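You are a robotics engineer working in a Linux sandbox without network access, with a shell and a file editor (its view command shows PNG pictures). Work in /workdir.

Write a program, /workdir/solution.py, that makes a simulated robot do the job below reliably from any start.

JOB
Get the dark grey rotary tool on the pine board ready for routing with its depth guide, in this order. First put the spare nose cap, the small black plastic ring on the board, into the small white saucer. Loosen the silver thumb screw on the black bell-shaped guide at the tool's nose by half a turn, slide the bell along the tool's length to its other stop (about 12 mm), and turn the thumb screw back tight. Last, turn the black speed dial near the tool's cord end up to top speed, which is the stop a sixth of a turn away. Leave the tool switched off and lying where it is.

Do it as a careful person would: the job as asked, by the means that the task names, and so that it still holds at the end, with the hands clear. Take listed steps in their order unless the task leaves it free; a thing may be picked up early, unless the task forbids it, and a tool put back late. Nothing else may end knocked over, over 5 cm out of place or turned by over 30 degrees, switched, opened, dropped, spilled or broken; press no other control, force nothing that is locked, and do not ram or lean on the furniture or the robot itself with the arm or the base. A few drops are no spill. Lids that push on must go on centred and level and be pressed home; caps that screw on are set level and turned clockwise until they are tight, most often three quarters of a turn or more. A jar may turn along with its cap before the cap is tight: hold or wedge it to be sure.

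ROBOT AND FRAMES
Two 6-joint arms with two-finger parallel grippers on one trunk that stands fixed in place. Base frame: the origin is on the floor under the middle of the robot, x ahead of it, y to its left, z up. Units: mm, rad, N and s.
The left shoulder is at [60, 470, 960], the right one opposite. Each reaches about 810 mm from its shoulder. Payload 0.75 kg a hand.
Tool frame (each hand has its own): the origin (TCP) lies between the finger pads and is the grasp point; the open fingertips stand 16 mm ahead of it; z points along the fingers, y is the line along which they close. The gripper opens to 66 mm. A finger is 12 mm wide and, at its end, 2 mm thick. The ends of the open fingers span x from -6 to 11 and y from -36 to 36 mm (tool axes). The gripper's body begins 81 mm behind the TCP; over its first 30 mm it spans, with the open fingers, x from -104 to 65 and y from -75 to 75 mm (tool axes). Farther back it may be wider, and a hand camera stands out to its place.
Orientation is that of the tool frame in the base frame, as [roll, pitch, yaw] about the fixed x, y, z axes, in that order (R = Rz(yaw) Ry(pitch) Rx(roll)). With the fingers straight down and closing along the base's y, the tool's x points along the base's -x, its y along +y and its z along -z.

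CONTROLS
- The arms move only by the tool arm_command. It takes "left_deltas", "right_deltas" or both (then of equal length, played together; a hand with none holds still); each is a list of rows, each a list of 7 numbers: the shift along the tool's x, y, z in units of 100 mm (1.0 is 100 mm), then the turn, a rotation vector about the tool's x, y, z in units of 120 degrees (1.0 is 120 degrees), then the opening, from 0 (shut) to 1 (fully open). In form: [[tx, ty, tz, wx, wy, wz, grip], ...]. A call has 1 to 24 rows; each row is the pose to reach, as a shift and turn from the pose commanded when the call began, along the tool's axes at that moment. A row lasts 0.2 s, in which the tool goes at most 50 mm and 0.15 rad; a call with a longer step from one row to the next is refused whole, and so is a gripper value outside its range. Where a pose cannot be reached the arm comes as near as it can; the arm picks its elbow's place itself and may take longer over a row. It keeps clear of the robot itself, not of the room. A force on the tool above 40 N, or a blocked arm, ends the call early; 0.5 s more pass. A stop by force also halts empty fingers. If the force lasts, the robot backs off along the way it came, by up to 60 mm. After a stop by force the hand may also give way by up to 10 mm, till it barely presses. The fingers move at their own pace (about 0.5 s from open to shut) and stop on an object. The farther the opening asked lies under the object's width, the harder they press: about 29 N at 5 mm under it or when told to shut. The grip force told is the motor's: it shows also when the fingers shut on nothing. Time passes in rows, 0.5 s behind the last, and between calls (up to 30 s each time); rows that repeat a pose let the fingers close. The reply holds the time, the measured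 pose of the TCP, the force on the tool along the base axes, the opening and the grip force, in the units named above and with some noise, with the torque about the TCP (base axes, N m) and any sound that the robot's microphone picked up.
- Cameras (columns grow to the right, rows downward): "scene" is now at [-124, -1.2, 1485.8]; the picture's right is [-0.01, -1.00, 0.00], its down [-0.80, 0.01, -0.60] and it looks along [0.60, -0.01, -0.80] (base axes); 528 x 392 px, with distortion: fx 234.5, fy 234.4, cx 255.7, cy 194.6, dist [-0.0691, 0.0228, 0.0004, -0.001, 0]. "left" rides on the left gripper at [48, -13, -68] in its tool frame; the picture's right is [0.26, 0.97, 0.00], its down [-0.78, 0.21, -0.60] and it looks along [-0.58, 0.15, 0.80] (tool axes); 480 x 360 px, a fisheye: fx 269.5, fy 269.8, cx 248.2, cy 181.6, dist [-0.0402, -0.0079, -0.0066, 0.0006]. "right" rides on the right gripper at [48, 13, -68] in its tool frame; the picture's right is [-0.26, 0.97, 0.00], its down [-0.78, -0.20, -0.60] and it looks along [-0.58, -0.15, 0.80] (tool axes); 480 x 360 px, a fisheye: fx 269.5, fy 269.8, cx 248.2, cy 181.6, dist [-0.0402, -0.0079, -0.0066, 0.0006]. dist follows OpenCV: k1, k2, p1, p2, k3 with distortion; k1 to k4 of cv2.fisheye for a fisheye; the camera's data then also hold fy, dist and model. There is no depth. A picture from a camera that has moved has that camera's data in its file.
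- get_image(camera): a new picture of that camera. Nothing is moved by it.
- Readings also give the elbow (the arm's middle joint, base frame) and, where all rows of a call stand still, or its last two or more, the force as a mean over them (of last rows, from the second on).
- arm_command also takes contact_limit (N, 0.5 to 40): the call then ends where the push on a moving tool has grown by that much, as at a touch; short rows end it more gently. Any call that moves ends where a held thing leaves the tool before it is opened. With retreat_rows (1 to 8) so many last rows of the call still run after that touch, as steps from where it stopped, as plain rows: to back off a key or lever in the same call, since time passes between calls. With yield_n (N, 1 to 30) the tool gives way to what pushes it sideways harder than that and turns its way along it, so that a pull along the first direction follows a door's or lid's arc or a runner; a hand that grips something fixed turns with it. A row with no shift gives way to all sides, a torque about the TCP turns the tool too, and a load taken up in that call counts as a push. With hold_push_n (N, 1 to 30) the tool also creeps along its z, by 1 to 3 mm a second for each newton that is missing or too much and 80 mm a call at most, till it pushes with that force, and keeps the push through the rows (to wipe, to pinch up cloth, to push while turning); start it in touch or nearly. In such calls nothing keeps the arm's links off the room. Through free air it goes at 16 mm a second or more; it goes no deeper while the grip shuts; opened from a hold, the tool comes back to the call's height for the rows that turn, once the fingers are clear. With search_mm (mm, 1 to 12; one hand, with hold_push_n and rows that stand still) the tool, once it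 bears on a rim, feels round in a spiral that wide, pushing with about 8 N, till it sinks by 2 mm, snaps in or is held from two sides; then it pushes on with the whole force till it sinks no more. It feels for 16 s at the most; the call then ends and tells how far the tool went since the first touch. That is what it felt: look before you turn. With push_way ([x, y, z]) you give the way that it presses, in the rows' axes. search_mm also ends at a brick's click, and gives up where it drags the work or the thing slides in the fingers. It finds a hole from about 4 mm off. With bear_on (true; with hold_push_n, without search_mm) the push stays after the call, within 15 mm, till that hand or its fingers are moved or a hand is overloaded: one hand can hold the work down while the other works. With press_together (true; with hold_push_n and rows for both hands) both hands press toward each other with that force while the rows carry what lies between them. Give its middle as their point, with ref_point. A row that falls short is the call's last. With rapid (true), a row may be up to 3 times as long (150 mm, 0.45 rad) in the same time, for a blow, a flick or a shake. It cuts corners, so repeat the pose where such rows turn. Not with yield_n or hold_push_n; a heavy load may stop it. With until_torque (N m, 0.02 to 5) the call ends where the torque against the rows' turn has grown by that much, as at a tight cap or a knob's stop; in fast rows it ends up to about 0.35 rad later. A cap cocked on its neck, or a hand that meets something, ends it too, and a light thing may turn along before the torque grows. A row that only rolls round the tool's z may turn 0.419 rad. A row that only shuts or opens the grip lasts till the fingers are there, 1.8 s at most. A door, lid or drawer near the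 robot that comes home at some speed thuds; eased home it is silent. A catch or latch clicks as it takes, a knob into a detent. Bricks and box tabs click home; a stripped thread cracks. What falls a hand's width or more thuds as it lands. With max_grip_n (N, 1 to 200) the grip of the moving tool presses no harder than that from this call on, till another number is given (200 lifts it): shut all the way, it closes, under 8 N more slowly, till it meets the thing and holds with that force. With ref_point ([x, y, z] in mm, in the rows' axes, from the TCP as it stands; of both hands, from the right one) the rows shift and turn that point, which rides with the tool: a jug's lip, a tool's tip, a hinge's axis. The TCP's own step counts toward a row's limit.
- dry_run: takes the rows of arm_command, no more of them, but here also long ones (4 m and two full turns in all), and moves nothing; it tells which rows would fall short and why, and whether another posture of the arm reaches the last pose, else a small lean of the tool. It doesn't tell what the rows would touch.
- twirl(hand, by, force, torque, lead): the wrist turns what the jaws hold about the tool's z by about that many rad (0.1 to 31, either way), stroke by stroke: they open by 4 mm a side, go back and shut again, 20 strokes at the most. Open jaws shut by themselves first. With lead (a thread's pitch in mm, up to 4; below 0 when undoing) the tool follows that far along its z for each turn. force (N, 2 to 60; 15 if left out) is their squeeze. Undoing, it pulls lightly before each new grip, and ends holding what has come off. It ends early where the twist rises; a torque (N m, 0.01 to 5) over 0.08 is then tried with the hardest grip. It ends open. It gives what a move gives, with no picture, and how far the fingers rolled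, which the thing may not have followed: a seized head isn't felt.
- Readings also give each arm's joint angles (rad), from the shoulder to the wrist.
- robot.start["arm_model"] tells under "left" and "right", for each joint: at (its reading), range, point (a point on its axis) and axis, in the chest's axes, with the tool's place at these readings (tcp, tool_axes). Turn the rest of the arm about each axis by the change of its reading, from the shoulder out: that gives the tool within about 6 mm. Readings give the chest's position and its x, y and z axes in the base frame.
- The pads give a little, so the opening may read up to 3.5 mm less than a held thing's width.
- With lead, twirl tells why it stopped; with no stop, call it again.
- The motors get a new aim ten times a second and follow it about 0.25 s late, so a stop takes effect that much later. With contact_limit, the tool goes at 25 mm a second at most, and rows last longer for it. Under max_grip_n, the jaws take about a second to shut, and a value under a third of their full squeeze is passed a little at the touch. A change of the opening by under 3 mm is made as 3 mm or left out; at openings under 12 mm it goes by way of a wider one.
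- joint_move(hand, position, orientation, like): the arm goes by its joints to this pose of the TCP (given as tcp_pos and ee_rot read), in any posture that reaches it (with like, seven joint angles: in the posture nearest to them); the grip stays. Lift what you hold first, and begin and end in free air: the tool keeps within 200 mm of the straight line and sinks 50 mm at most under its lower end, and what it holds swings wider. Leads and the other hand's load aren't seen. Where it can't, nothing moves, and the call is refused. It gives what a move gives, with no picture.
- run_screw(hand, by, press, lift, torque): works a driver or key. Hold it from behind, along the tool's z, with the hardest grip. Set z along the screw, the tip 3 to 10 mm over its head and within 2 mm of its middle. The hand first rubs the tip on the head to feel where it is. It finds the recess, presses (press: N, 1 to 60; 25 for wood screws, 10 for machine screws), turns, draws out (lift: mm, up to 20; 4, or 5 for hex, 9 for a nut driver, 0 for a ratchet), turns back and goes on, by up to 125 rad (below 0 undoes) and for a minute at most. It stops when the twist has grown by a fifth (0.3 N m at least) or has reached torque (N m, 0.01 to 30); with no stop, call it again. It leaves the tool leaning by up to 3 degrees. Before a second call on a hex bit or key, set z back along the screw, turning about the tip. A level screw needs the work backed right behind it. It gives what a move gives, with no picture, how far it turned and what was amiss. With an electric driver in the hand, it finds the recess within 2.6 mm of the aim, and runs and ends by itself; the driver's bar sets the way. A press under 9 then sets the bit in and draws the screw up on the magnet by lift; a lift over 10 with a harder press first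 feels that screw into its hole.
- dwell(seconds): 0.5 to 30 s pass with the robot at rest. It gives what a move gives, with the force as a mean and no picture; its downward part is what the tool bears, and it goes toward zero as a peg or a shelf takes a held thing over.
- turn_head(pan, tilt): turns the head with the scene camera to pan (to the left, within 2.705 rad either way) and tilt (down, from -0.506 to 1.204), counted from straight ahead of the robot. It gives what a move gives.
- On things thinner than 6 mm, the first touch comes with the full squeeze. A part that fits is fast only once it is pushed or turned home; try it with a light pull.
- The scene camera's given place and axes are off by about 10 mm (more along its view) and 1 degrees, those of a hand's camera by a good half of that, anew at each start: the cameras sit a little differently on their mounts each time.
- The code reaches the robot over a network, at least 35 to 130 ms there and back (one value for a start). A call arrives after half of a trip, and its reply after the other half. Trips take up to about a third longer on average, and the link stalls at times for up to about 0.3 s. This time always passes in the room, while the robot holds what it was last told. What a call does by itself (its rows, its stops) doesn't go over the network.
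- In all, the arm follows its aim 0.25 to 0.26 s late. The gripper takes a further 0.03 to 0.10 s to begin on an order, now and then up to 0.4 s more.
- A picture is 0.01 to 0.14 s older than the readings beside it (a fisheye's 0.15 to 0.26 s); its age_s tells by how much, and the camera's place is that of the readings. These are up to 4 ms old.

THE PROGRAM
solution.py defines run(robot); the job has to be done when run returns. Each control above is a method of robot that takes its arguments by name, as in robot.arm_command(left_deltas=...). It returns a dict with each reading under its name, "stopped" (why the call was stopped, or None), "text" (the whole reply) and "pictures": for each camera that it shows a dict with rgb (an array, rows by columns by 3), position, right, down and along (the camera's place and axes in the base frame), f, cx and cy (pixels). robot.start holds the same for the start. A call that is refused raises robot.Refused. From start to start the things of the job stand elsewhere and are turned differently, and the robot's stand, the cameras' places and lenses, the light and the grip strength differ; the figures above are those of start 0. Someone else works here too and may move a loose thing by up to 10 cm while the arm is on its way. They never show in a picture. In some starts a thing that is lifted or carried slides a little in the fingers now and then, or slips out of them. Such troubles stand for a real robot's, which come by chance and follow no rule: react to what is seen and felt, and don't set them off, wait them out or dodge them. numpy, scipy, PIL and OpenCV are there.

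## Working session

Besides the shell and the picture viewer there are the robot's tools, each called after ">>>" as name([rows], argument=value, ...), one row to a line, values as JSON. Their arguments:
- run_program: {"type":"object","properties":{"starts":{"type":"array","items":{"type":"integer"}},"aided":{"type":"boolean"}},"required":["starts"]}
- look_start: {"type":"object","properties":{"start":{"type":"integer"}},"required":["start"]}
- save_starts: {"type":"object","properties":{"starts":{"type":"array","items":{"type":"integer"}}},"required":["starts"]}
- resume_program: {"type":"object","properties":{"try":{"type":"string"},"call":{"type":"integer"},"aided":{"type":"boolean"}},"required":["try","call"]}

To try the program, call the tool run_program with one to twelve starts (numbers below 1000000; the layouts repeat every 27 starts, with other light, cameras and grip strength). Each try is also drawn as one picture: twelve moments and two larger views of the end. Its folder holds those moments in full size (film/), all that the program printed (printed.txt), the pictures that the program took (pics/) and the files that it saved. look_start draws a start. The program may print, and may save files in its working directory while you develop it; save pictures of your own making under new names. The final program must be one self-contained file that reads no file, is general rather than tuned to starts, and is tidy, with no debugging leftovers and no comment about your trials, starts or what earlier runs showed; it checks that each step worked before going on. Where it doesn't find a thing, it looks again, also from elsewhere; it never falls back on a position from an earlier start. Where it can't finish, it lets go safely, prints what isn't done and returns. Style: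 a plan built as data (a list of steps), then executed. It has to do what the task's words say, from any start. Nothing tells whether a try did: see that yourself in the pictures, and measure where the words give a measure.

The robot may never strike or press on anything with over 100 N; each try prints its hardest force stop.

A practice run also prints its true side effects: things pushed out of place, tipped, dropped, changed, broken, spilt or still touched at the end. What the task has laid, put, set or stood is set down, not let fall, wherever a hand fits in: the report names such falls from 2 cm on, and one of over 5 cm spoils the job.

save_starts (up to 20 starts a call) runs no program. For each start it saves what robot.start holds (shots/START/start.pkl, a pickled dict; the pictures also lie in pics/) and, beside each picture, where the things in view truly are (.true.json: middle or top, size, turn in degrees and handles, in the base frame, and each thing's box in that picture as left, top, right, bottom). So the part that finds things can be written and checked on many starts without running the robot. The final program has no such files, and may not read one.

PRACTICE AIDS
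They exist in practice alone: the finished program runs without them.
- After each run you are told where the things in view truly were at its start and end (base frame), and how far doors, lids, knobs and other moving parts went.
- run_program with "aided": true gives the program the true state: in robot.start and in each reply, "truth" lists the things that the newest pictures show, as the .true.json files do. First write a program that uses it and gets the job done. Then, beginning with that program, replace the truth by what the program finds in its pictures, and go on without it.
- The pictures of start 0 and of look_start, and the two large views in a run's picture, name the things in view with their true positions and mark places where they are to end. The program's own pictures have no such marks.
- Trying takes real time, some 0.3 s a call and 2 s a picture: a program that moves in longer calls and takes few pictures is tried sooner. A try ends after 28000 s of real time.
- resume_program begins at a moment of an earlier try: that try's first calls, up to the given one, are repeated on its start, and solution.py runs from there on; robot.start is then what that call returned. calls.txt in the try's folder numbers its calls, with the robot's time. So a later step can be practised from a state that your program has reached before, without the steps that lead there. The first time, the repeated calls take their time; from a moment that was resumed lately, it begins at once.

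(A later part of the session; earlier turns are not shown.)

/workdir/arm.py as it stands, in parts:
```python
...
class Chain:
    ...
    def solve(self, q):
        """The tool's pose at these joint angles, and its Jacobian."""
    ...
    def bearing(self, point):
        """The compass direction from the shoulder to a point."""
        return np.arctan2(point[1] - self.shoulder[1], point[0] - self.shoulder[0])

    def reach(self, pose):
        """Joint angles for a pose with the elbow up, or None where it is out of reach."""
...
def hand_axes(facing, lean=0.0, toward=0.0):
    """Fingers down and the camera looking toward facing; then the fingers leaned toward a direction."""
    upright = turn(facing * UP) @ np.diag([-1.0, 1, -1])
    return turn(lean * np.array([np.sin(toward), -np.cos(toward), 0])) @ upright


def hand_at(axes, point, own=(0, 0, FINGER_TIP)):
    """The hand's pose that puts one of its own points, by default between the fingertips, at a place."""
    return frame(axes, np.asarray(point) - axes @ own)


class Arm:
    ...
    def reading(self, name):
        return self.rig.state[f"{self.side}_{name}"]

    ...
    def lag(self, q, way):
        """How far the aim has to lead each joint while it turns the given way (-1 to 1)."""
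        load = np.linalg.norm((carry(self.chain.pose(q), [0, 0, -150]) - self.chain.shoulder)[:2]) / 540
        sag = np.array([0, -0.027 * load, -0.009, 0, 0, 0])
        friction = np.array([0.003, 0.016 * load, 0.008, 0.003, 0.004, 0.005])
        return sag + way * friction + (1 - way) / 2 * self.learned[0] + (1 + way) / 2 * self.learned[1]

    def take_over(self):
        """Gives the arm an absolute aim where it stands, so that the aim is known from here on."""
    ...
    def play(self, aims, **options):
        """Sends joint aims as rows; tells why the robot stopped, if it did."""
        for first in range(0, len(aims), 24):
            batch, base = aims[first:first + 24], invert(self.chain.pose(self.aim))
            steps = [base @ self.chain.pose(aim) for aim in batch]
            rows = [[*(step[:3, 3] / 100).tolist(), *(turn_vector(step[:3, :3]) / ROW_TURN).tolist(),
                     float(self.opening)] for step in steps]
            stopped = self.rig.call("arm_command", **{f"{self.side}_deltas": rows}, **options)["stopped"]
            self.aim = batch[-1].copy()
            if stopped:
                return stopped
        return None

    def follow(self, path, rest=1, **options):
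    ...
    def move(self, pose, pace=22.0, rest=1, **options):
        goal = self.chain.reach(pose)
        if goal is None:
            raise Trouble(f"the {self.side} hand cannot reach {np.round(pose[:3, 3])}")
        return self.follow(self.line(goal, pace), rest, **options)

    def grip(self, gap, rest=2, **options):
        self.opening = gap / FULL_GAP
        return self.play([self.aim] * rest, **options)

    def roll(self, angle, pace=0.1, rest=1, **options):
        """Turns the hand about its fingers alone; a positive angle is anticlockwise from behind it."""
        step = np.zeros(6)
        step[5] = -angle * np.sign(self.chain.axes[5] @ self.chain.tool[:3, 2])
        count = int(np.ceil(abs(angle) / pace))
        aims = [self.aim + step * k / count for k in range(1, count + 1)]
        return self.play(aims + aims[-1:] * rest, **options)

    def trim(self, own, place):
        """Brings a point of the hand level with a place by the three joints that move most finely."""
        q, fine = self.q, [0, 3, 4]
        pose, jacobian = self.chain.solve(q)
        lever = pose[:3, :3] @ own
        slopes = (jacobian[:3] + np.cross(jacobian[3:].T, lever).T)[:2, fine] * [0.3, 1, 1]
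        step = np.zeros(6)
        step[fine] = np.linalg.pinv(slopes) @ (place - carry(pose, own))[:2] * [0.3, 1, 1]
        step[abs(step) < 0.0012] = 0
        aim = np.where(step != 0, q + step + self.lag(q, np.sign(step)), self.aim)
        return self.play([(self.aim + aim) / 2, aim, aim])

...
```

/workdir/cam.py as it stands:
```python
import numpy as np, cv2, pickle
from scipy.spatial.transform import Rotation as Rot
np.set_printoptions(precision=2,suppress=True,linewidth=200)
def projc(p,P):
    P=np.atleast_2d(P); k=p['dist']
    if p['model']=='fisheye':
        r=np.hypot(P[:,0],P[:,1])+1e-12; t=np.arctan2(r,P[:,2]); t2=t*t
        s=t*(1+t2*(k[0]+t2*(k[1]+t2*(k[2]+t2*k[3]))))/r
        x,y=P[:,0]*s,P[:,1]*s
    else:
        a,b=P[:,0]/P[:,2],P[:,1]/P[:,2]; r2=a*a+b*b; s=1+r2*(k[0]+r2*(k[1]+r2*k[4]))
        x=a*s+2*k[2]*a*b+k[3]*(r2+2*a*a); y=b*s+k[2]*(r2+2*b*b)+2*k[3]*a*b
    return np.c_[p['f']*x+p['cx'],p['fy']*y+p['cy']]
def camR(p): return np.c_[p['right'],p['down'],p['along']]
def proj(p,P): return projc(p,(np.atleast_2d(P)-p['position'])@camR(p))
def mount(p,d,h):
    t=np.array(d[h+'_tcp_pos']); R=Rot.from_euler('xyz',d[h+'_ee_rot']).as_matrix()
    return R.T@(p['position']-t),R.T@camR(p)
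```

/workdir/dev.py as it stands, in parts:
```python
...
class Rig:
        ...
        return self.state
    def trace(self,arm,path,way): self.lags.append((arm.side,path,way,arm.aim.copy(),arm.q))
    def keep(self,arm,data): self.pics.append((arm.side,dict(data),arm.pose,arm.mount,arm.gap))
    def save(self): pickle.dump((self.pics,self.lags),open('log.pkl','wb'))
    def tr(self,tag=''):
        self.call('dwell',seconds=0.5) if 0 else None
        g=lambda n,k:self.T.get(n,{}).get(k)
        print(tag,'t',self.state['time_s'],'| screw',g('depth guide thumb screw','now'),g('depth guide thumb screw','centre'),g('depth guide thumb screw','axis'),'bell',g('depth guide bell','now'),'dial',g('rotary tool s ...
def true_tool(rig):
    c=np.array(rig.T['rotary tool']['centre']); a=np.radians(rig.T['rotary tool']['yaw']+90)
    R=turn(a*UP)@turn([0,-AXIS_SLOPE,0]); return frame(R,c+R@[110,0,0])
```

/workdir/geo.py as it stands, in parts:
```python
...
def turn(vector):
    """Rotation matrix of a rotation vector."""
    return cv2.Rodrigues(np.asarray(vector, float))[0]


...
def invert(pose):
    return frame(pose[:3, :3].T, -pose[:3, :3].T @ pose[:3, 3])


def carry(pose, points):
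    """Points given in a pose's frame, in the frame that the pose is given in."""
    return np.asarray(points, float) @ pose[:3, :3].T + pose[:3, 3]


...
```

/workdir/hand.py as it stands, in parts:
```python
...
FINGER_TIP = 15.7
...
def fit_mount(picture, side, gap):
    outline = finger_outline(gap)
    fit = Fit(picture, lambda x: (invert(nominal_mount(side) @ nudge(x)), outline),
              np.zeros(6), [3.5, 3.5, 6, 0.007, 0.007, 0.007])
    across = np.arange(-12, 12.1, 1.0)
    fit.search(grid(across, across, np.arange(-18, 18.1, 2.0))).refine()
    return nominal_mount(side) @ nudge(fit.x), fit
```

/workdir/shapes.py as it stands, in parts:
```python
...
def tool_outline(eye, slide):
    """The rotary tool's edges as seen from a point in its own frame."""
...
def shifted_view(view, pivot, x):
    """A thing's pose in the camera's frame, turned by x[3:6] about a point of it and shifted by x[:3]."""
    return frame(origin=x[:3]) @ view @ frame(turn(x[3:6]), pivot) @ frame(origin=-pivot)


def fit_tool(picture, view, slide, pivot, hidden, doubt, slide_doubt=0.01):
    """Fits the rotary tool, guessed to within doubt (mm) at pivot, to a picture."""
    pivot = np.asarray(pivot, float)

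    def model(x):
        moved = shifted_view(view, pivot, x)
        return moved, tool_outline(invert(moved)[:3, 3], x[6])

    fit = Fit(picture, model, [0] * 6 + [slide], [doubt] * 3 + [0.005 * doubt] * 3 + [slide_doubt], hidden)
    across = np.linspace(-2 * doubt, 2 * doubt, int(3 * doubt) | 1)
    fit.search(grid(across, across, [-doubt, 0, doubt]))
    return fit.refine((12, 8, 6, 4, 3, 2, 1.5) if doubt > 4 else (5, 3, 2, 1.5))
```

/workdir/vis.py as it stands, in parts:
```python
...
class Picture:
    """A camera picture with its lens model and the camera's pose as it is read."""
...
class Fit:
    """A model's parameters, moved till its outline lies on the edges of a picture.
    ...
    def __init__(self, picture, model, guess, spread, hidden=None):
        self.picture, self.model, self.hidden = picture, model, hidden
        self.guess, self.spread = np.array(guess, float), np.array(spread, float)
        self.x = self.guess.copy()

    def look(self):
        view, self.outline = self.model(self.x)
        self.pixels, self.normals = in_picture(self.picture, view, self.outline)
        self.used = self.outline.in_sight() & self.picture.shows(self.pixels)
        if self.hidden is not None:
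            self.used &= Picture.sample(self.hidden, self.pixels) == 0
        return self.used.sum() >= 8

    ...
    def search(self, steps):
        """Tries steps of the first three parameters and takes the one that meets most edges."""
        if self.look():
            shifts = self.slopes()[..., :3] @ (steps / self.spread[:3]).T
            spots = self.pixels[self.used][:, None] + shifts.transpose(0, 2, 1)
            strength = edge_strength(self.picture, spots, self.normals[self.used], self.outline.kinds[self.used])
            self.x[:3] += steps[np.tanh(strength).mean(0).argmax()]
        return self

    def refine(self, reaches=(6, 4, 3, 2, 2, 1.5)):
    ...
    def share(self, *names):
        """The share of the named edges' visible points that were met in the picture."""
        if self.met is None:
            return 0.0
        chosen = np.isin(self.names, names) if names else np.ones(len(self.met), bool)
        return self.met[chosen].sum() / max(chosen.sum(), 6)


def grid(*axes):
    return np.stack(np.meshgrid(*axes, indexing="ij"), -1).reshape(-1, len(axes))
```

View /workdir/start0/pics/000_scene.png

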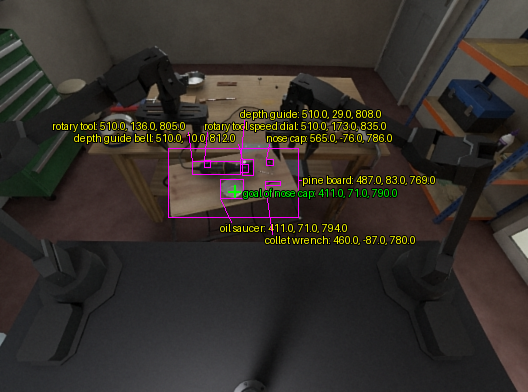

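```bash
cd /workdir && ls runs runs/007_start1 runs/007_start1/pics | head -80; cat runs/007_start1/printed.txt | head -120; cat mont.py crop.py build.py; python3 -c "
import json
for t in json.load(open('shots/0/pics/000_scene.true.json')): print(t)
" | head -40
```

```text
runs:
002_start1
004_start0
005_start0
005_start4
006_start1
007_start1

runs/007_start1:
calls.txt
film
film.png
log.pkl
pics
printed.txt
solution.py

runs/007_start1/pics:
000_left.json
000_left.png
000_right.json
000_right.png
000_scene.json
000_scene.png
006_left.json
006_left.png
008_left.json
008_left.png
011_left.json
011_left.png
012_left.json
012_left.png
014_left.json
014_left.png
017_left.json
017_left.png
019_left.json
019_left.png
022_left.json
022_left.png
025_left.json
025_left.png
027_left.json
027_left.png
029_left.json
029_left.png
032_left.json
032_left.png
034_left.json
034_left.png
036_left.json
036_left.png
039_left.json
039_left.png
041_left.json
041_left.png
043_left.json
043_left.png
046_left.json
046_left.png
048_left.json
048_left.png
050_left.json
050_left.png
053_left.json
053_left.png
055_left.json
055_left.png
057_left.json
057_left.png
060_left.json
060_left.png
062_left.json
062_left.png
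064_left.json
064_left.png
067_left.json
067_left.png
069_left.json
069_left.png
mount [ 1.2  -0.88  5.74  0.01  0.    0.01] 1.0
  see x [ 3.76 -2.82 -2.53] [-2.16 -0.4   1.64] slide -0.0 share 0.84 0.73 knob in hand [ 4.82  2.89 65.82] gap 66.0
lean 0.0
  see x [ 1.9   0.41 -1.37] [-0.2  -0.51  0.12] slide 0.0 share 0.89 0.86 knob in hand [ 3.22  0.24 33.06] gap 29.9
  see x [ 0.58  0.24 -0.08] [-0.03  0.01  0.03] slide 0.0 share 0.86 0.86 knob in hand [ 3.33  0.25 23.25] gap 29.9
   land [-0.86 -0.1  -0.84]
  see x [ 0.37  0.19 -0.06] [0.33 0.38 0.11] slide 0.0 share 0.79 0.70 knob in hand [ 2.35  1.25 11.  ] gap 29.9
   trim [-1.24 -0.19 -1.  ]
   trim [ 0.29  1.41 -4.68]
   trim [-0.57  0.04 -4.69]
  see x [ 0.39  0.13 -0.32] [-0.04  0.15  0.1 ] slide 0.0 share 0.75 0.72 knob in hand [2.51 0.89 6.97] gap 29.9
  see x [-0.68  0.16 -0.27] [ 0.2   0.23 -0.14] slide 0.0 share 0.78 0.74 knob in hand [2.5  0.14 6.66] gap 16.0
gripped t 25.0 | screw 0.0 [460.0, 77.0, 838.0] [0.0, 0.02, 1.0] bell -0.0 dial 120.0 tool [460.0, 186.0, 806.0] 180.0
   gripf 13.2 [-0.15, -0.04, -0.09]
   M [-0.14, -0.42, -0.38] 16.7 lag5 0.028
  see x [-0.15 -0.02  0.65] [-0.07  0.09 -0.02] slide 0.0 share 0.29 0.77 knob in hand [1.5  0.23 7.  ] gap 16.7
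turned t 26.8 | screw 0.0 [460.0, 76.0, 838.0] [-0.03, 0.02, 1.0] bell -0.0 dial 120.0 tool [438.0, 183.0, 806.0] -168.0
   M [0.26, 0.4, -0.21] 18.7 lag5 0.013
  see x [-0.47  2.17  2.32] [ 0.16 -0.07  0.06] slide 0.0 share 0.31 0.82 knob in hand [-2.06  0.02  7.28] gap 18.7
turned t 28.6 | screw 0.0 [462.0, 75.0, 838.0] [-0.01, 0.02, 1.0] bell 0.0 dial 120.0 tool [438.0, 181.0, 806.0] -167.0
   STOPPED stopped in row 4 (left hand): the held thing left the tool; the commanded pose is now the measured one
   M [-0.11, -0.23, 0.01] 0.0 lag5 0.079
  see x [-4.52 -4.7   2.18] [-0.12 -0.5   0.22] slide 0.0 share 0.14 0.00 knob in hand [-1.27 -3.71 11.65] gap 0.0
turned t 30.4 | screw 0.0 [472.0, 70.0, 838.0] [0.03, 0.03, 1.0] bell 0.0 dial 120.0 tool [444.0, 175.0, 806.0] -166.0
  see x [-2.96 -3.22 -1.57] [-0.14 -0.02  0.6 ] slide 0.0 share 0.19 0.24 knob in hand [ 1.4  -7.47 12.31] gap 25.8
open t 31.8 | screw 0.0 [472.0, 70.0, 838.0] [0.03, 0.03, 1.0] bell 0.0 dial 120.0 tool [443.0, 174.0, 806.0] -166.0
  see x [5.09 6.34 1.64] [ 0.08  0.03 -0.37] slide 0.0 share 0.24 0.23 knob in hand [-11.34   0.57   9.12] gap 25.8
  see x [0.38 2.73 0.61] [-0.02 -0.   -0.03] slide 0.0 share 0.20 0.00 knob in hand [-14.     1.47   8.08] gap 0.0
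gripped t 37.3 | screw 0.1 [469.0, 64.0, 838.0] [-0.01, 0.02, 1.0] bell 0.0 dial 120.0 tool [445.0, 170.0, 806.0] -167.0
   gripf 23.4 [-0.26, -0.39, 0.0]
   M [-0.18, -0.26, -0.05] 0.0 lag5 0.087
  see x [-0.32  0.23 -1.11] [-0.04  0.08  0.03] slide 0.0 share 0.15 0.00 knob in hand [-12.81  -3.39   7.18] gap 0.0
turned t 39.0 | screw 0.1 [469.0, 64.0, 838.0] [-0.01, 0.02, 1.0] bell 0.0 dial 120.0 tool [445.0, 170.0, 806.0] -167.0
   M [0.37, 0.25, -0.06] 0.0 lag5 0.090
  see x [ 0.22 -0.06  0.02] [-0.02  0.12 -0.14] slide 0.0 share 0.17 0.00 knob in hand [-11.36  -6.9    7.21] gap 0.0
turned t 40.9 | screw 0.1 [469.0, 64.0, 838.0] [-0.01, 0.02, 1.0] bell 0.0 dial 120.0 tool [445.0, 170.0, 806.0] -167.0
   M [-0.17, -0.31, -0.04] 0.0 lag5 0.089
  see x [ 1.17 -5.26  0.15] [-0.16 -0.22  0.36] slide 0.0 share 0.15 0.17 knob in hand [ -3.77 -10.26  11.82] gap 0.0
turned t 42.6 | screw 0.1 [469.0, 64.0, 838.0] [-0.01, 0.02, 1.0] bell 0.0 dial 120.0 tool [445.0, 170.0, 806.0] -167.0
  see x [-2.37 -1.48  0.55] [-0.09 -0.47  0.49] slide 0.0 share 0.14 0.17 knob in hand [ -3.3  -12.84  13.25] gap 25.8
open t 44.0 | screw 0.1 [469.0, 64.0, 838.0] [-0.01, 0.02, 1.0] bell 0.0 dial 120.0 tool [445.0, 168.0, 806.0] -167.0
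  see x [ 5.12  5.66 -0.42] [ 0.19  0.1  -0.12] slide 0.0 share 0.23 0.25 knob in hand [-15.37   2.69   8.77] gap 25.8
  see x [-0.01 -0.3   0.01] [ 0.11 -0.02  0.03] slide 0.0 share 0.20 0.00 knob in hand [-14.99   2.53   9.46] gap 0.0
gripped t 49.4 | screw 1.8 [470.0, 62.0, 838.0] [-0.01, 0.02, 1.0] bell 0.0 dial 120.0 tool [445.0, 168.0, 806.0] -167.0
   gripf 23.5 [-0.08, -0.25, 0.02]
   M [0.05, -0.08, -0.09] 0.0 lag5 0.091
  see x [ 0.06  0.47 -0.39] [0.05 0.06 0.  ] slide 0.0 share 0.14 0.00 knob in hand [-15.13  -2.52   8.88] gap 0.0
turned t 51.2 | screw 1.8 [470.0, 62.0, 838.0] [-0.01, 0.02, 1.0] bell 0.0 dial 120.0 tool [445.0, 168.0, 806.0] -167.0
   M [0.06, -0.1, -0.05] 0.0 lag5 0.088
  see x [ 1.33 -4.41  1.6 ] [-0.07 -0.03  0.2 ] slide 0.0 share 0.14 0.00 knob in hand [-10.55  -6.87  12.68] gap 0.0
turned t 52.9 | screw 1.8 [470.0, 62.0, 838.0] [-0.01, 0.02, 1.0] bell 0.0 dial 120.0 tool [445.0, 168.0, 806.0] -167.0
   M [0.08, -0.11, -0.04] 0.0 lag5 0.086
  see x [-1.09 -3.13 -2.73] [-0.19 -0.32  0.58] slide 0.0 share 0.15 0.22 knob in hand [ -3.81 -12.19  12.32] gap 0.0
turned t 54.7 | screw 1.8 [470.0, 62.0, 838.0] [-0.01, 0.02, 1.0] bell 0.0 dial 120.0 tool [445.0, 168.0, 806.0] -167.0
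  see x [1.26 0.4  1.02] [-0.   -0.24  0.27] slide 0.0 share 0.18 0.26 knob in hand [ -4.48 -10.7   12.8 ] gap 25.8
open t 56.1 | screw 1.8 [470.0, 62.0, 838.0] [-0.01, 0.02, 1.0] bell 0.0 dial 120.0 tool [445.0, 168.0, 806.0] -167.0
  see x [4.1  5.91 0.13] [ 0.06  0.04 -0.06] slide 0.0 share 0.23 0.18 knob in hand [-14.93   3.2    9.02] gap 25.8
  see x [ 0.06 -0.09 -0.18] [ 0.1  -0.01  0.02] slide 0.0 share 0.19 0.00 knob in hand [-14.76   3.31   8.82] gap 0.0
gripped t 61.5 | screw 1.8 [470.0, 62.0, 838.0] [-0.01, 0.02, 1.0] bell 0.0 dial 120.0 tool [445.0, 168.0, 806.0] -167.0
   gripf 6.2 [0.05, -0.13, -0.06]
   M [0.04, -0.06, -0.08] 0.0 lag5 0.091
  see x [-1.44  0.01 -2.43] [-0.14  0.17  0.15] slide 0.0 share 0.19 0.00 knob in hand [-14.06  -3.51   6.84] gap 0.0
turned t 63.3 | screw 1.8 [470.0, 62.0, 838.0] [-0.01, 0.02, 1.0] bell 0.0 dial 120.0 tool [445.0, 168.0, 806.0] -167.0
   M [0.04, -0.02, -0.07] 0.0 lag5 0.090
  see x [-0.1  -0.01 -0.25] [-0.08  0.    0.07] slide 0.0 share 0.14 0.00 knob in hand [-11.96  -8.2    6.55] gap 0.0
turned t 65.1 | screw 1.8 [470.0, 62.0, 838.0] [-0.01, 0.02, 1.0] bell 0.0 dial 120.0 tool [445.0, 168.0, 806.0] -167.0
   M [-0.06, -0.21, -0.05] 0.0 lag5 0.089
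  see x [ 0.65 -4.44  0.34] [-0.14 -0.5   0.5 ] slide 0.0 share 0.18 0.17 knob in hand [ -4.88 -12.05   9.45] gap 0.0
turned t 66.9 | screw 1.8 [470.0, 62.0, 838.0] [-0.01, 0.02, 1.0] bell 0.0 dial 120.0 tool [445.0, 168.0, 806.0] -167.0
  see x [1.54 0.09 1.57] [-0.02 -0.18  0.23] slide 0.0 share 0.22 0.35 knob in hand [ -5.41 -10.32  10.75] gap 25.8
open t 68.4 | screw 1.8 [470.0, 62.0, 838.0] [-0.01, 0.02, 1.0] bell 0.0 dial 120.0 tool [445.0, 168.0, 806.0] -167.0
  see x [7.09 6.44 0.86] [-0.05  0.08 -0.07] slide 0.0 share 0.40 0.77 knob in hand [-14.8    7.61   7.33] gap 25.8
  see x [-4.49 -1.5   0.46] [-0.   -0.08  0.24] slide 0.0 share 0.25 0.00 knob in hand [-9.25  4.46 13.94] gap 0.0
pull t 75.0 | screw 1.8 [470.0, 62.0, 838.0] [-0.01, 0.02, 1.0] bell 0.0 dial 120.0 tool [445.0, 168.0, 806.0] -167.0
  see x [-1.81  0.11 -0.2 ] [-0.41 -0.05  0.07] slide 0.2 share 0.26 0.00 knob in hand [-4.2   4.07 17.1 ] gap 0.0
pull t 76.6 | screw 1.8 [470.0, 62.0, 838.0] [-0.01, 0.02, 1.0] bell 0.0 dial 120.0 tool [445.0, 168.0, 806.0] -167.0
  see x [ 0.2  -0.03 -0.52] [-0.4  -0.04  0.15] slide 0.5 share 0.33 0.38 knob in hand [ 1.48  5.19 18.06] gap 0.0
pull t 78.2 | screw 1.9 [470.0, 62.0, 838.0] [-0.01, 0.02, 1.0] bell 0.0 dial 120.0 tool [445.0, 168.0, 806.0] -167.0
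  see x [ 5.23 -0.28 -1.83] [0.18 0.05 0.06] slide 0.4 share 0.51 0.93 knob in hand [ 9.83 10.24 19.29] gap 0.0
pull t 79.8 | screw 1.9 [470.0, 62.0, 838.0] [-0.01, 0.02, 1.0] bell 0.0 dial 120.0 tool [445.0, 168.0, 806.0] -167.0
  see x [-0.27  0.35 -1.  ] [ 0.09 -0.03  0.01] slide 0.4 share 0.40 0.83 knob in hand [10.49 10.04 18.28] gap 29.9
open t 81.1 | screw 1.9 [470.0, 62.0, 838.0] [-0.01, 0.02, 1.0] bell 0.0 dial 120.0 tool [445.0, 168.0, 806.0] -167.0
import sys,cv2,numpy as np
def mont(ims,cols,out):
    h=max(i.shape[0] for i in ims); w=max(i.shape[1] for i in ims)
    rows=(len(ims)+cols-1)//cols
    M=np.zeros((rows*h,cols*w,3),np.uint8)
    for k,i in enumerate(ims): M[k//cols*h:k//cols*h+i.shape[0],k%cols*w:k%cols*w+i.shape[1]]=i
    cv2.imwrite(out,M)
def gam(i,g=0.7): return (255*(i/255.)**g).astype(np.uint8)
if __name__=='__main__':
    cols=int(sys.argv[1]); sc=float(sys.argv[2]); ims=[]
    for f in sys.argv[3:]:
        i=gam(cv2.resize(cv2.imread(f),None,fx=sc,fy=sc,interpolation=cv2.INTER_CUBIC if sc>1 else cv2.INTER_AREA))
        cv2.putText(i,f.split('/')[-1],(5,15),0,0.5,(0,255,255),1); ims.append(i)
    mont(ims,cols,'v/a.png')
from cam import *
from mont import *
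def crop(rgb,box,s,g=0.55,grid=True):
    a,b,c,d=box
    i=gam(cv2.resize(rgb[b:d,a:c,::-1],None,fx=s,fy=s,interpolation=cv2.INTER_CUBIC),g).copy()
    if grid:
        for x in range((a//20+1)*20,c,20): cv2.putText(i,str(x),(int((x-a+.5)*s)-10,12),0,0.35,(0,255,255),1); cv2.line(i,(int((x-a+.5)*s),14),(int((x-a+.5)*s),20),(0,255,255),1)
        for y in range((b//20+1)*20,d,20): cv2.putText(i,str(y),(0,int((y-b+.5)*s)+4),0,0.35,(0,255,255),1); cv2.line(i,(24,int((y-b+.5)*s)),(30,int((y-b+.5)*s)),(0,255,255),1)
    return i
def draw(i,u,box,s,col=(0,255,0),closed=False,dots=False):
    v=(np.atleast_2d(u)-box[:2]+.5)*s-.5
    if dots:
        for x in v:
            if np.isfinite(x).all() and abs(x).max()<1e4: cv2.circle(i,tuple(np.int32(x*16)),16,col,-1,cv2.LINE_AA,4)
    else: cv2.polylines(i,[np.int32(v*16)],closed,col,1,cv2.LINE_AA,4)
import sys,re
out=[]
for f in sys.argv[1:]:
    s=open(f).read()
    s=re.sub(r'^from (geo|vis|hand|shapes|arm|dev|find|job) import \*\n','',s,flags=re.M)
    out.append(s.strip('\n')+'\n')
open('solution.py','w').write('\n\n'.join(out))
time_s
things
```

```bash
cd /workdir && python3 mont.py 2 1.4 runs/007_start1/pics/{006,012,019,027}_left.png; python3 -c "
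import json
for t in json.load(open('shots/0/pics/000_scene.true.json'))['things']: print(t)
" | head -40
```

```text
{'name': 'nose cap', 'centre': [565.0, -76.0, 786.0], 'size': [27.0, 29.0, 14.0], 'yaw': 90.0, 'tilt': 180, 'foot_top_z': [779.0, 792.0], 'box': [266, 159, 273, 165]}
{'name': 'oil saucer', 'centre': [411.0, 71.0, 794.0], 'size': [85.0, 83.0, 30.0], 'yaw': -180.0, 'tilt': 0, 'foot_top_z': [779.0, 809.0], 'box': [220, 179, 243, 198]}
{'name': 'depth guide bell', 'centre': [510.0, 10.0, 812.0], 'moves': 'slides', 'axis': [0.0, -1.0, 0.03], 'now': -0.0, 'shut_open': [0.0, 12.0], 'box': [242, 159, 253, 175]}
{'name': 'rotary tool speed dial', 'centre': [510.0, 173.0, 835.0], 'handles': [[510.0, 173.0, 835.0]], 'moves': 'turns', 'axis': [0.0, 0.03, 1.0], 'pivot': [510.0, 173.0, 834.0], 'now': 120.0, 'shut_open': [0.0, 180.0], 'box': [204, 160, 210, 167]}
{'name': 'collet wrench', 'centre': [460.0, -87.0, 780.0], 'size': [61.0, 20.0, 2.0], 'yaw': 99.0, 'tilt': 0, 'foot_top_z': [779.0, 781.0], 'box': [265, 181, 280, 185]}
{'name': 'spiral cutting bit', 'centre': [509.0, -58.0, 780.0], 'size': [3.0, 3.0, 64.0], 'yaw': 163.0, 'tilt': 90, 'foot_top_z': [779.0, 782.0]}
{'name': 'depth guide', 'centre': [510.0, 29.0, 808.0], 'size': [34.0, 34.0, 31.0], 'yaw': -180.0, 'tilt': 88, 'foot_top_z': [791.0, 826.0], 'box': [240, 164, 248, 172]}
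{'name': 'disc grinding stone', 'centre': [528.0, -84.0, 785.0], 'size': [20.0, 19.0, 38.0], 'yaw': -74.0, 'tilt': 76, 'foot_top_z': [771.0, 798.0]}
{'name': 'rotary tool power switch', 'centre': [510.0, 139.0, 834.0], 'moves': 'slides', 'axis': [0.0, -1.0, 0.03], 'now': 0.0, 'shut_open': [0.0, 13.0]}
{'name': 'rotary tool', 'centre': [510.0, 136.0, 805.0], 'size': [51.0, 51.0, 202.0], 'yaw': -180.0, 'tilt': 88, 'foot_top_z': [777.0, 834.0], 'box': [192, 161, 240, 174]}
{'name': 'pine board', 'centre': [487.0, 83.0, 769.0], 'size': [484.0, 247.0, 19.0], 'yaw': 104.0, 'tilt': 0, 'foot_top_z': [760.0, 779.0], 'box': [168, 148, 298, 217]}
```

View /workdir/v/a.png

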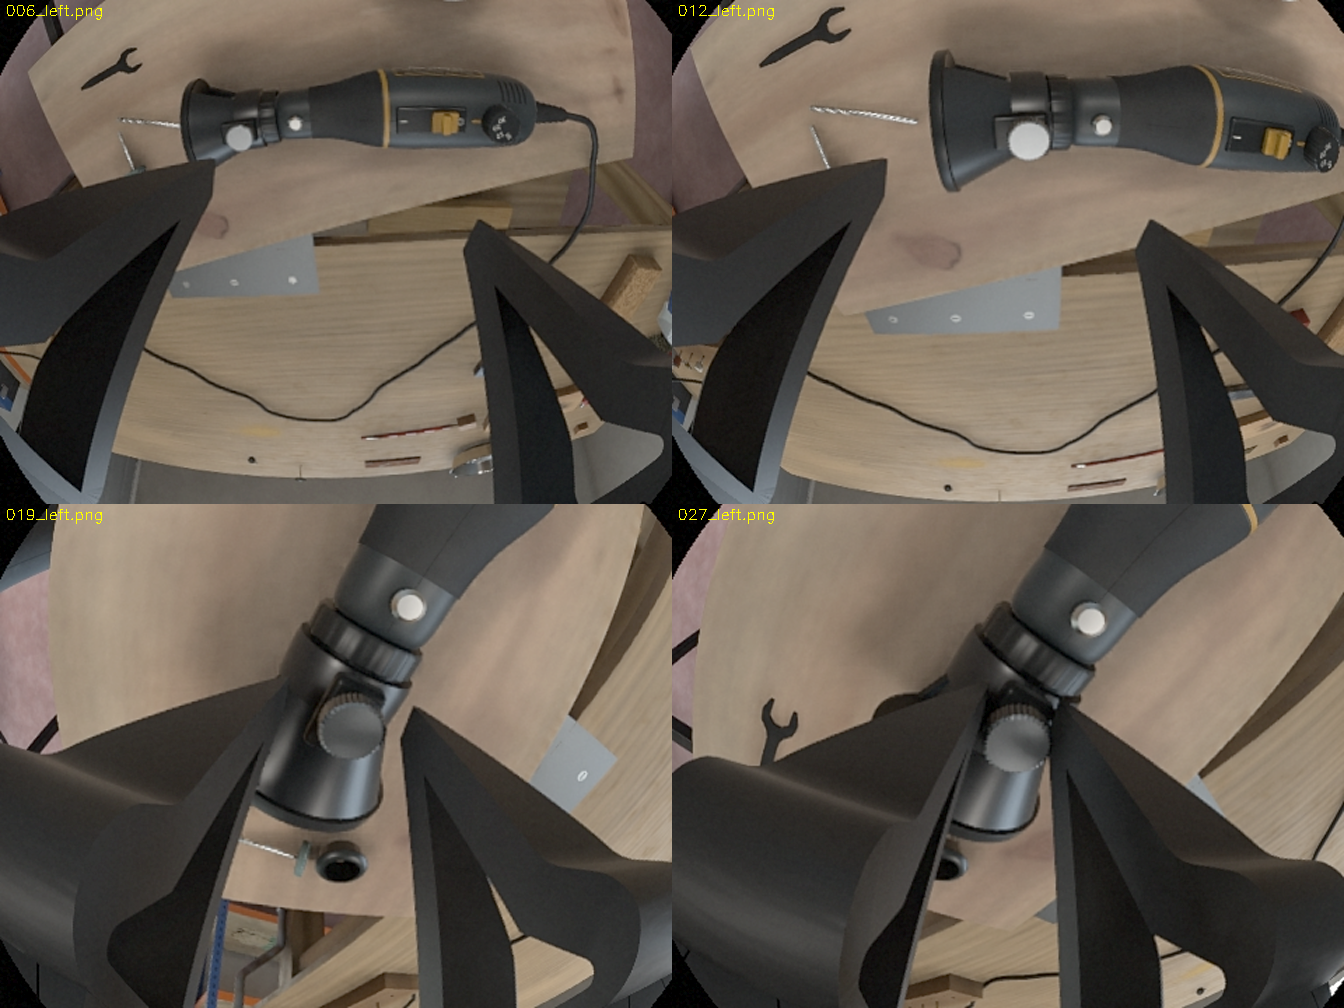

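```bash
cd /workdir && python3 -c "
import pickle,numpy as np
np.set_printoptions(precision=1,suppress=True)
pics,lags=pickle.load(open('runs/007_start1/log.pkl','rb'))
for k,p in enumerate(pics[:20]): print(k,p[2][:3,3],p[4])
"; sed -n 25,45p runs/007_start1/calls.txt | cut -c1-260
```

```text
0 [440.1 137.  967.4] 66.0
1 [440.5 105.9 936.1] 66.0
2 [460.2  76.8 904.5] 66.0
3 [460.2  76.8 904.5] 66.0
4 [458.2  79.1 873.1] 29.9
5 [458.9  79.1 863.5] 29.9
6 [458.1  79.8 851.4] 29.9
7 [458.8  80.  847.7] 29.9
8 [458.9  79.9 847.7] 16.0
9 [459.2  80.6 847.5] 16.7
10 [459.6  81.6 847.2] 18.7
11 [458.5  80.1 847. ] 0.0
12 [458.5  80.1 847. ] 25.8
13 [459.2  81.2 846.3] 25.8
14 [459.3  81.5 846.4] 0.0
15 [459.2  80.9 846.5] 0.0
16 [458.5  80.9 846.5] 0.0
17 [458.7  80.8 847.9] 0.0
18 [458.9  80.8 848. ] 25.8
19 [458.7  80.5 847.2] 25.8
25 28.7 s get_image
26 30.4 s arm_command
27 30.5 s get_image
28 31.8 s arm_command
29 32.0 s get_image
30 35.1 s arm_command
31 35.2 s get_image
32 37.3 s arm_command
33 37.4 s get_image
34 39.0 s arm_command
35 39.2 s get_image
36 40.9 s arm_command
37 41.0 s get_image
38 42.6 s arm_command
39 42.7 s get_image
40 44.0 s arm_command
41 44.1 s get_image
42 47.2 s arm_command
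43 47.3 s get_image
44 49.4 s arm_command
45 49.5 s get_image
```

```bash
cd /workdir && python3 - <<'E'
import re
s=open('arm.py').read()
a=s.index('    def trim(self'); b=s.index('    def look(self)')
s=s[:a]+'''    def settle(self):
        """Puts each joint's aim in the middle of its friction, so that it stays where it is."""
        q = self.q
        return self.play([q + self.lag(q, 0)])

    def trim(self, own, place, within=(0.8, 1.0), tries=6):
        """Brings a point of the hand to a place by small turns of all joints but the sticky shoulder."""
        fine, ease = [0, 2, 3, 4], np.array([0.3, 0.5, 1, 1])
        for attempt in range(tries + 1):
            q = self.q
            pose, jacobian = self.chain.solve(q)
            miss = place - carry(pose, own)
            self.rig.note_miss(miss)
            level, flush = np.hypot(*miss[:2]) < within[0], abs(miss[2]) < within[1]
            if level and flush or attempt == tries:
                break
            slopes = (jacobian[:3] + np.cross(jacobian[3:].T, pose[:3, :3] @ own).T)[:, fine] * ease
            if flush:
                slopes, miss = slopes[:2] * [1, 0, 1, 1], miss[:2]
            step = np.zeros(6)
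            step[fine] = np.linalg.pinv(slopes) @ miss * ease
            step[abs(step) < 0.0012] = 0
            aim = q + step + self.lag(q, np.sign(step))
            self.play([(self.aim + aim) / 2, aim, aim])
        self.settle()
        return level and flush

'''+s[b:]
s=s.replace("return sag + way * friction + (1 - way) / 2 * self.learned[0] + (1 + way) / 2 * self.learned[1]","return sag + way * friction + (1 - way) / 2 * self.learned[0] + (1 + way) / 2 * self.learned[1]")
s=s.replace('''            if stopped:
                return stopped
        return None''','''            if stopped:
                self.take_over()
                return stopped
        return None''')
open('arm.py','w').write(s)
s=open('dev.py').read()
s=s.replace("    def trace(","    def note_miss(self,m): print('      miss',m)\n    def trace(")
open('dev.py','w').write(s)
s=open('shapes.py').read()
a=s.index('def fit_tool')
s=s[:a]+'''def fit_tool(picture, view, slide, pivot, hidden, doubt, slide_doubt=0.01, swings=(0,)):
    """Fits the rotary tool, guessed to within doubt (mm) at pivot and swung by one of swings, to a picture."""
    pivot = np.asarray(pivot, float)

    def model(x):
        moved = shifted_view(view, pivot, x)
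        return moved, tool_outline(invert(moved)[:3, 3], x[6])

    across = np.linspace(-2 * doubt, 2 * doubt, int(3 * doubt) | 1)
    steps = grid(across, across, [-doubt, 0, doubt])
    fits = [Fit(picture, model, [0] * 5 + [swing, slide], [doubt] * 3 + [0.005 * doubt] * 3 + [slide_doubt],
                hidden).search(steps) for swing in swings]
    best = max(fits, key=lambda fit: fit.score)
    return best.refine((12, 8, 6, 4, 3, 2, 1.5) if doubt > 4 else (5, 3, 2, 1.5))
'''
open('shapes.py','w').write(s)
s=open('vis.py').read()
s=s.replace('''            self.x[:3] += steps[np.tanh(strength).mean(0).argmax()]
''','''            scores = np.tanh(strength).mean(0)
            self.x[:3] += steps[scores.argmax()]
            self.score = scores.max()
''').replace('''        self.x = self.guess.copy()
''','''        self.x, self.score, self.met = self.guess.copy(), 0.0, None
''')
open('vis.py','w').write(s)
E
cat > e5.py <<'E'
from dev import *
def run(robot):
    rig=Rig(robot)
    try: go(rig)
    finally: rig.save()
def go(rig):
    L,R=rig.left,rig.right
    L.take_over(); R.take_over()
    R.move(hand_at(hand_axes(0),[300,-450,1020]))
    T=true_tool(rig); S=carry(T,[0,0,30]); b=L.chain.bearing(S)
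    def lean_for(p,own=(0,0,FINGER_TIP)):
        for a in np.radians(np.arange(0,60,1.)):
            H=hand_at(hand_axes(b,a,b),p+12*np.array([np.cos(b),np.sin(b),0]),own)
            if L.chain.reach(H) is not None: return a
    P=[]
    for off in([-20,60,110],[-20,30,80],[0,0,50]):
        p=S+off; a=lean_for(p); L.move(hand_at(hand_axes(b+0.5,a,b),p),rest=2); P.append(L.look())
    pic=Picture(rig.pics[-1][1],np.max([p.rgb for p in P],0)); L.mount,f=fit_mount(pic,'left',L.gap); print('mount',f.x,f.share())
    st=dict(T=T,slide=0.)
    def see(doubt,sd=0.01):
        p=L.look(); f=fit_tool(p,invert(p.pose)@st['T'],st['slide'],[0,0,30],p.hidden,doubt,sd)
        if f.share()<0.55:
            print('  lost',f.share()); f=fit_tool(p,invert(p.pose)@st['T'],st['slide'],[0,0,30],p.hidden,6,sd,np.radians(np.arange(-15,16,3)))
        st['T']=p.pose@f.model(f.x)[0]; st['slide']=f.x[6]
        k=carry(invert(L.pose)@st['T'],[st['slide'],0,30])
        tips=carry(invert(st['T'])@L.pose,[[x,s*L.gap/2,FINGER_TIP] for x in(-1,9) for s in (-1,1)])[:,2]
        print('  see x',f.x[:3],np.degrees(f.x[3:6]),'slide %.1f share %.2f %.2f'%(f.x[6],f.share(),f.share('screw')),'knob in hand',k,'gap',L.gap,'tipz',tips)
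    see(8)
    own=np.array([2.5,0,FINGER_TIP-3.7]); a=lean_for(S+[0,0,12],own); print('lean',np.degrees(a))
    knob=lambda: carry(st['T'],[st['slide'],0,30])
    def approach(roll):
        ax=hand_axes(b,a,b)@turn([0,0,-roll])
        L.opening=30/66
        L.move(hand_at(ax,knob()-ax[:,2]*22,own),rest=2); see(6)
        L.move(hand_at(ax,knob()-ax[:,2]*10,own),pace=4,rest=2); see(3)
        L.move(hand_at(ax,knob()+[0,0,1.5],own),pace=2,rest=1)
        L.trim(own,knob())
        see(3)
        L.trim(own,knob())
    def stroke(ang,force):
        L.grip(0,rest=3,max_grip_n=force); see(3); rig.tr('gripped'); print('   gripf',L.reading('grasp_force'),L.reading('moment'))
        for k in range(3):
            L.roll(ang/3); print('   M',L.reading('moment'),L.gap,'lag5 %.3f'%(L.aim-L.q)[5]); rig.tr('turned')
        see(3)
        L.grip(26); L.roll(-ang); see(3); rig.tr('open'); L.trim(own,knob())
    approach(-0.52)
    for k in range(4): stroke(1.05,15)
    L.grip(0,rest=3,max_grip_n=25)
    for k in range(4):
        H=L.pose; H[:3,3]+=st['T'][:3,0]*4; L.trim(own,carry(H,own),tries=1); see(4,2); rig.tr('pull')
    L.grip(30); see(3,1); rig.tr('open')
E
python3 build.py geo.py vis.py hand.py shapes.py arm.py dev.py e5.py
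```

```text
(no output)
```

>>> run_program(starts=[1], aided=true)

```text
start 1: the program ran to its end; ended at 101 s after 87 calls; force stops 0; side effects: none; picture: runs/008_start1/film.png
truly, at the start (base frame, mm): nose cap middle [515.0, -26.0, 786.0], turned 90.0 degrees; oil saucer middle [348.0, 194.0, 794.0], turned 69.0 degrees; depth guide thumb screw middle [460.0, 77.0, 838.0], turned to 0.0 degrees (shut 0.0, open 180.0); depth guide bell middle [460.0, 60.0, 812.0], slid to -0.0 (shut 0.0, open 12.0); rotary tool speed dial middle [460.0, 223.0, 835.0], turned to 120.0 degrees (shut 0.0, open 180.0); collet wrench middle [410.0, -37.0, 780.0], turned 99.0 degrees; rotary tool power switch middle [460.0, 189.0, 834.0], slid to 0.0 (shut 0.0, open 13.0); spiral cutting bit middle [459.0, -8.0, 780.0], turned 163.0 degrees; disc grinding stone middle [478.0, -34.0, 785.0], turned -74.0 degrees; rotary tool middle [460.0, 186.0, 805.0], turned -180.0 degrees; depth guide middle [460.0, 79.0, 808.0], turned -180.0 degrees; shaft lock button middle [460.0, 106.0, 825.0], slid to -0.0 (shut 0.0, open 3.0); pine board middle [437.0, 133.0, 769.0], turned 104.0 degrees; polishing compound block middle [690.0, 350.0, 771.0], turned 96.0 degrees; sanding block middle [690.0, 490.0, 775.0], turned 170.0 degrees
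truly, at the end (base frame, mm): nose cap middle [515.0, -27.0, 786.0], turned 90.0 degrees; oil saucer middle [348.0, 194.0, 794.0], turned 69.0 degrees; depth guide thumb screw middle [459.0, 64.0, 838.0], turned to 179.8 degrees (shut 0.0, open 180.0); depth guide bell middle [459.0, 47.0, 812.0], slid to 8.6 (shut 0.0, open 12.0); rotary tool speed dial middle [460.0, 218.0, 836.0], turned to 120.0 degrees (shut 0.0, open 180.0); router bit middle [459.0, 57.0, 809.0], turned 180.0 degrees; shaft lock button middle [459.0, 102.0, 825.0], slid to -0.0 (shut 0.0, open 3.0); depth guide middle [459.0, 75.0, 808.0], turned 180.0 degrees; spiral cutting bit middle [459.0, -8.0, 780.0], turned 163.0 degrees; pine board middle [437.0, 132.0, 769.0], turned 104.0 degrees; disc grinding stone middle [478.0, -34.0, 785.0], turned -74.0 degrees; rotary tool middle [460.0, 182.0, 806.0], turned 180.0 degrees; collet wrench middle [410.0, -37.0, 780.0], turned 99.0 degrees; rotary tool cord middle [762.0, -9.0, 769.0]; wrought iron stand middle [366.0, 127.0, 379.0], turned 104.0 degrees; drill bit middle [700.0, -282.0, 794.0], turned 90.0 degrees
truly, parts that move: depth guide thumb screw turns from 0 (shut) to 180 (open) degrees: 0 at the start, 0 to 180 on the way, 179.8 at the end; depth guide bell slides from 0 (shut) to 12 (open) mm: -0 at the start, -0 to 9 on the way, 8.6 at the end; rotary tool speed dial turns from 0 (shut) to 180 (open) degrees: 120 at the start, 120 to 120 on the way, 120 at the end; rotary tool power switch slides from 0 (shut) to 13 (open) mm: 0 at the start, 0 to 0 on the way, -0 at the end; shaft lock button slides from 0 (shut) to 3 (open) mm: -0 at the start, -0 to -0 on the way, -0 at the end
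[-0.03, 0.03, 1.0] bell 0.7 dial 120.0 tool [460.0, 185.0, 806.0] -180.0
   M [-0.33, -0.24, -0.14] 13.6 lag5 0.011
turned t 80.0 | screw 180.0 [457.0, 76.0, 838.0] [-0.06, 0.03, 1.0] bell 0.7 dial 120.0 tool [459.0, 185.0, 806.0] -180.0
   M [-0.22, -0.14, -0.08] 13.9 lag5 0.011
turned t 81.6 | screw 180.0 [455.0, 75.0, 839.0] [-0.09, 0.03, 1.0] bell 0.8 dial 120.0 tool [458.0, 185.0, 806.0] -180.0
  see x [-0.34 -2.18 -1.69] [ 0.73 -0.02  0.06] slide 0.0 share 0.67 0.24 knob in hand [ 4.55  0.6  14.2 ] gap 13.9 tipz [28.3  28.82 28.15 28.68]
  see x [2.91 1.06 1.  ] [-0.58  0.19  0.16] slide 0.0 share 0.76 0.70 knob in hand [ 2.36  0.06 14.16] gap 25.8 tipz [27.88 28.92 28.06 29.1 ]
open t 86.2 | screw 180.0 [461.0, 75.0, 838.0] [0.0, 0.02, 1.0] bell 0.8 dial 120.0 tool [460.0, 185.0, 806.0] -180.0
      miss [ 0.1  -0.13 -2.16]
      miss [ 0.21 -0.13 -0.56]
      miss [ 0.15 -3.99  0.15]
      miss [ 1.06 -1.53 -0.74]
  see x [-1.71  0.55 -0.91] [ 0.16 -0.36 -0.48] slide 1.6 share 0.86 0.74 knob in hand [ 3.17  0.13 14.92] gap 13.3 tipz [28.87 29.37 29.09 29.59]
pull t 92.1 | screw 179.9 [459.0, 73.0, 839.0] [-0.01, 0.03, 1.0] bell 1.3 dial 120.0 tool [460.0, 183.0, 806.0] 180.0
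      miss [ 0.12 -3.99  0.17]
      miss [ 0.71 -1.71 -0.81]
  see x [-0.3   0.21 -0.37] [-0.1  -0.29 -0.22] slide 1.1 share 0.66 0.32 knob in hand [ 5.81  1.1  15.44] gap 13.3 tipz [29.29 29.83 29.49 30.02]
pull t 94.3 | screw 180.0 [458.0, 70.0, 840.0] [-0.02, 0.04, 1.0] bell 3.5 dial 120.0 tool [460.0, 182.0, 807.0] 180.0
      miss [ 0.1  -3.99  0.19]
      miss [ 0.91 -1.4  -0.59]
  see x [-1.24  1.67 -0.79] [-0.62 -0.19  0.1 ] slide 1.6 share 0.56 0.33 knob in hand [ 7.04  1.66 14.58] gap 13.3 tipz [28.37 29.03 28.5  29.16]
pull t 96.5 | screw 179.8 [458.0, 67.0, 841.0] [-0.02, 0.04, 1.0] bell 6.6 dial 120.0 tool [459.0, 182.0, 807.0] 180.0
      miss [ 0.11 -3.99  0.21]
      miss [ 0.72 -2.   -0.68]
  lost 0.5306122448979592
  see x [ 0.06  0.91 -1.59] [-0.1  -1.26  0.12] slide 2.0 share 0.54 0.42 knob in hand [ 9.03  2.39 13.37] gap 13.3 tipz [26.91 27.67 27.16 27.92]
pull t 98.8 | screw 179.8 [457.0, 65.0, 842.0] [-0.03, 0.04, 1.0] bell 9.0 dial 120.0 tool [459.0, 182.0, 807.0] 180.0
  lost 0.4426229508196721
  see x [-2.38  1.67 -3.35] [-0.48  0.82 -0.84] slide 2.6 share 0.55 0.60 knob in hand [7.79 0.17 9.87] gap 30.3 tipz [23.14 24.96 23.27 25.09]
open t 100.7 | screw 179.8 [459.0, 64.0, 838.0] [0.0, 0.02, 1.0] bell 8.6 dial 120.0 tool [460.0, 182.0, 806.0] 180.0
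```

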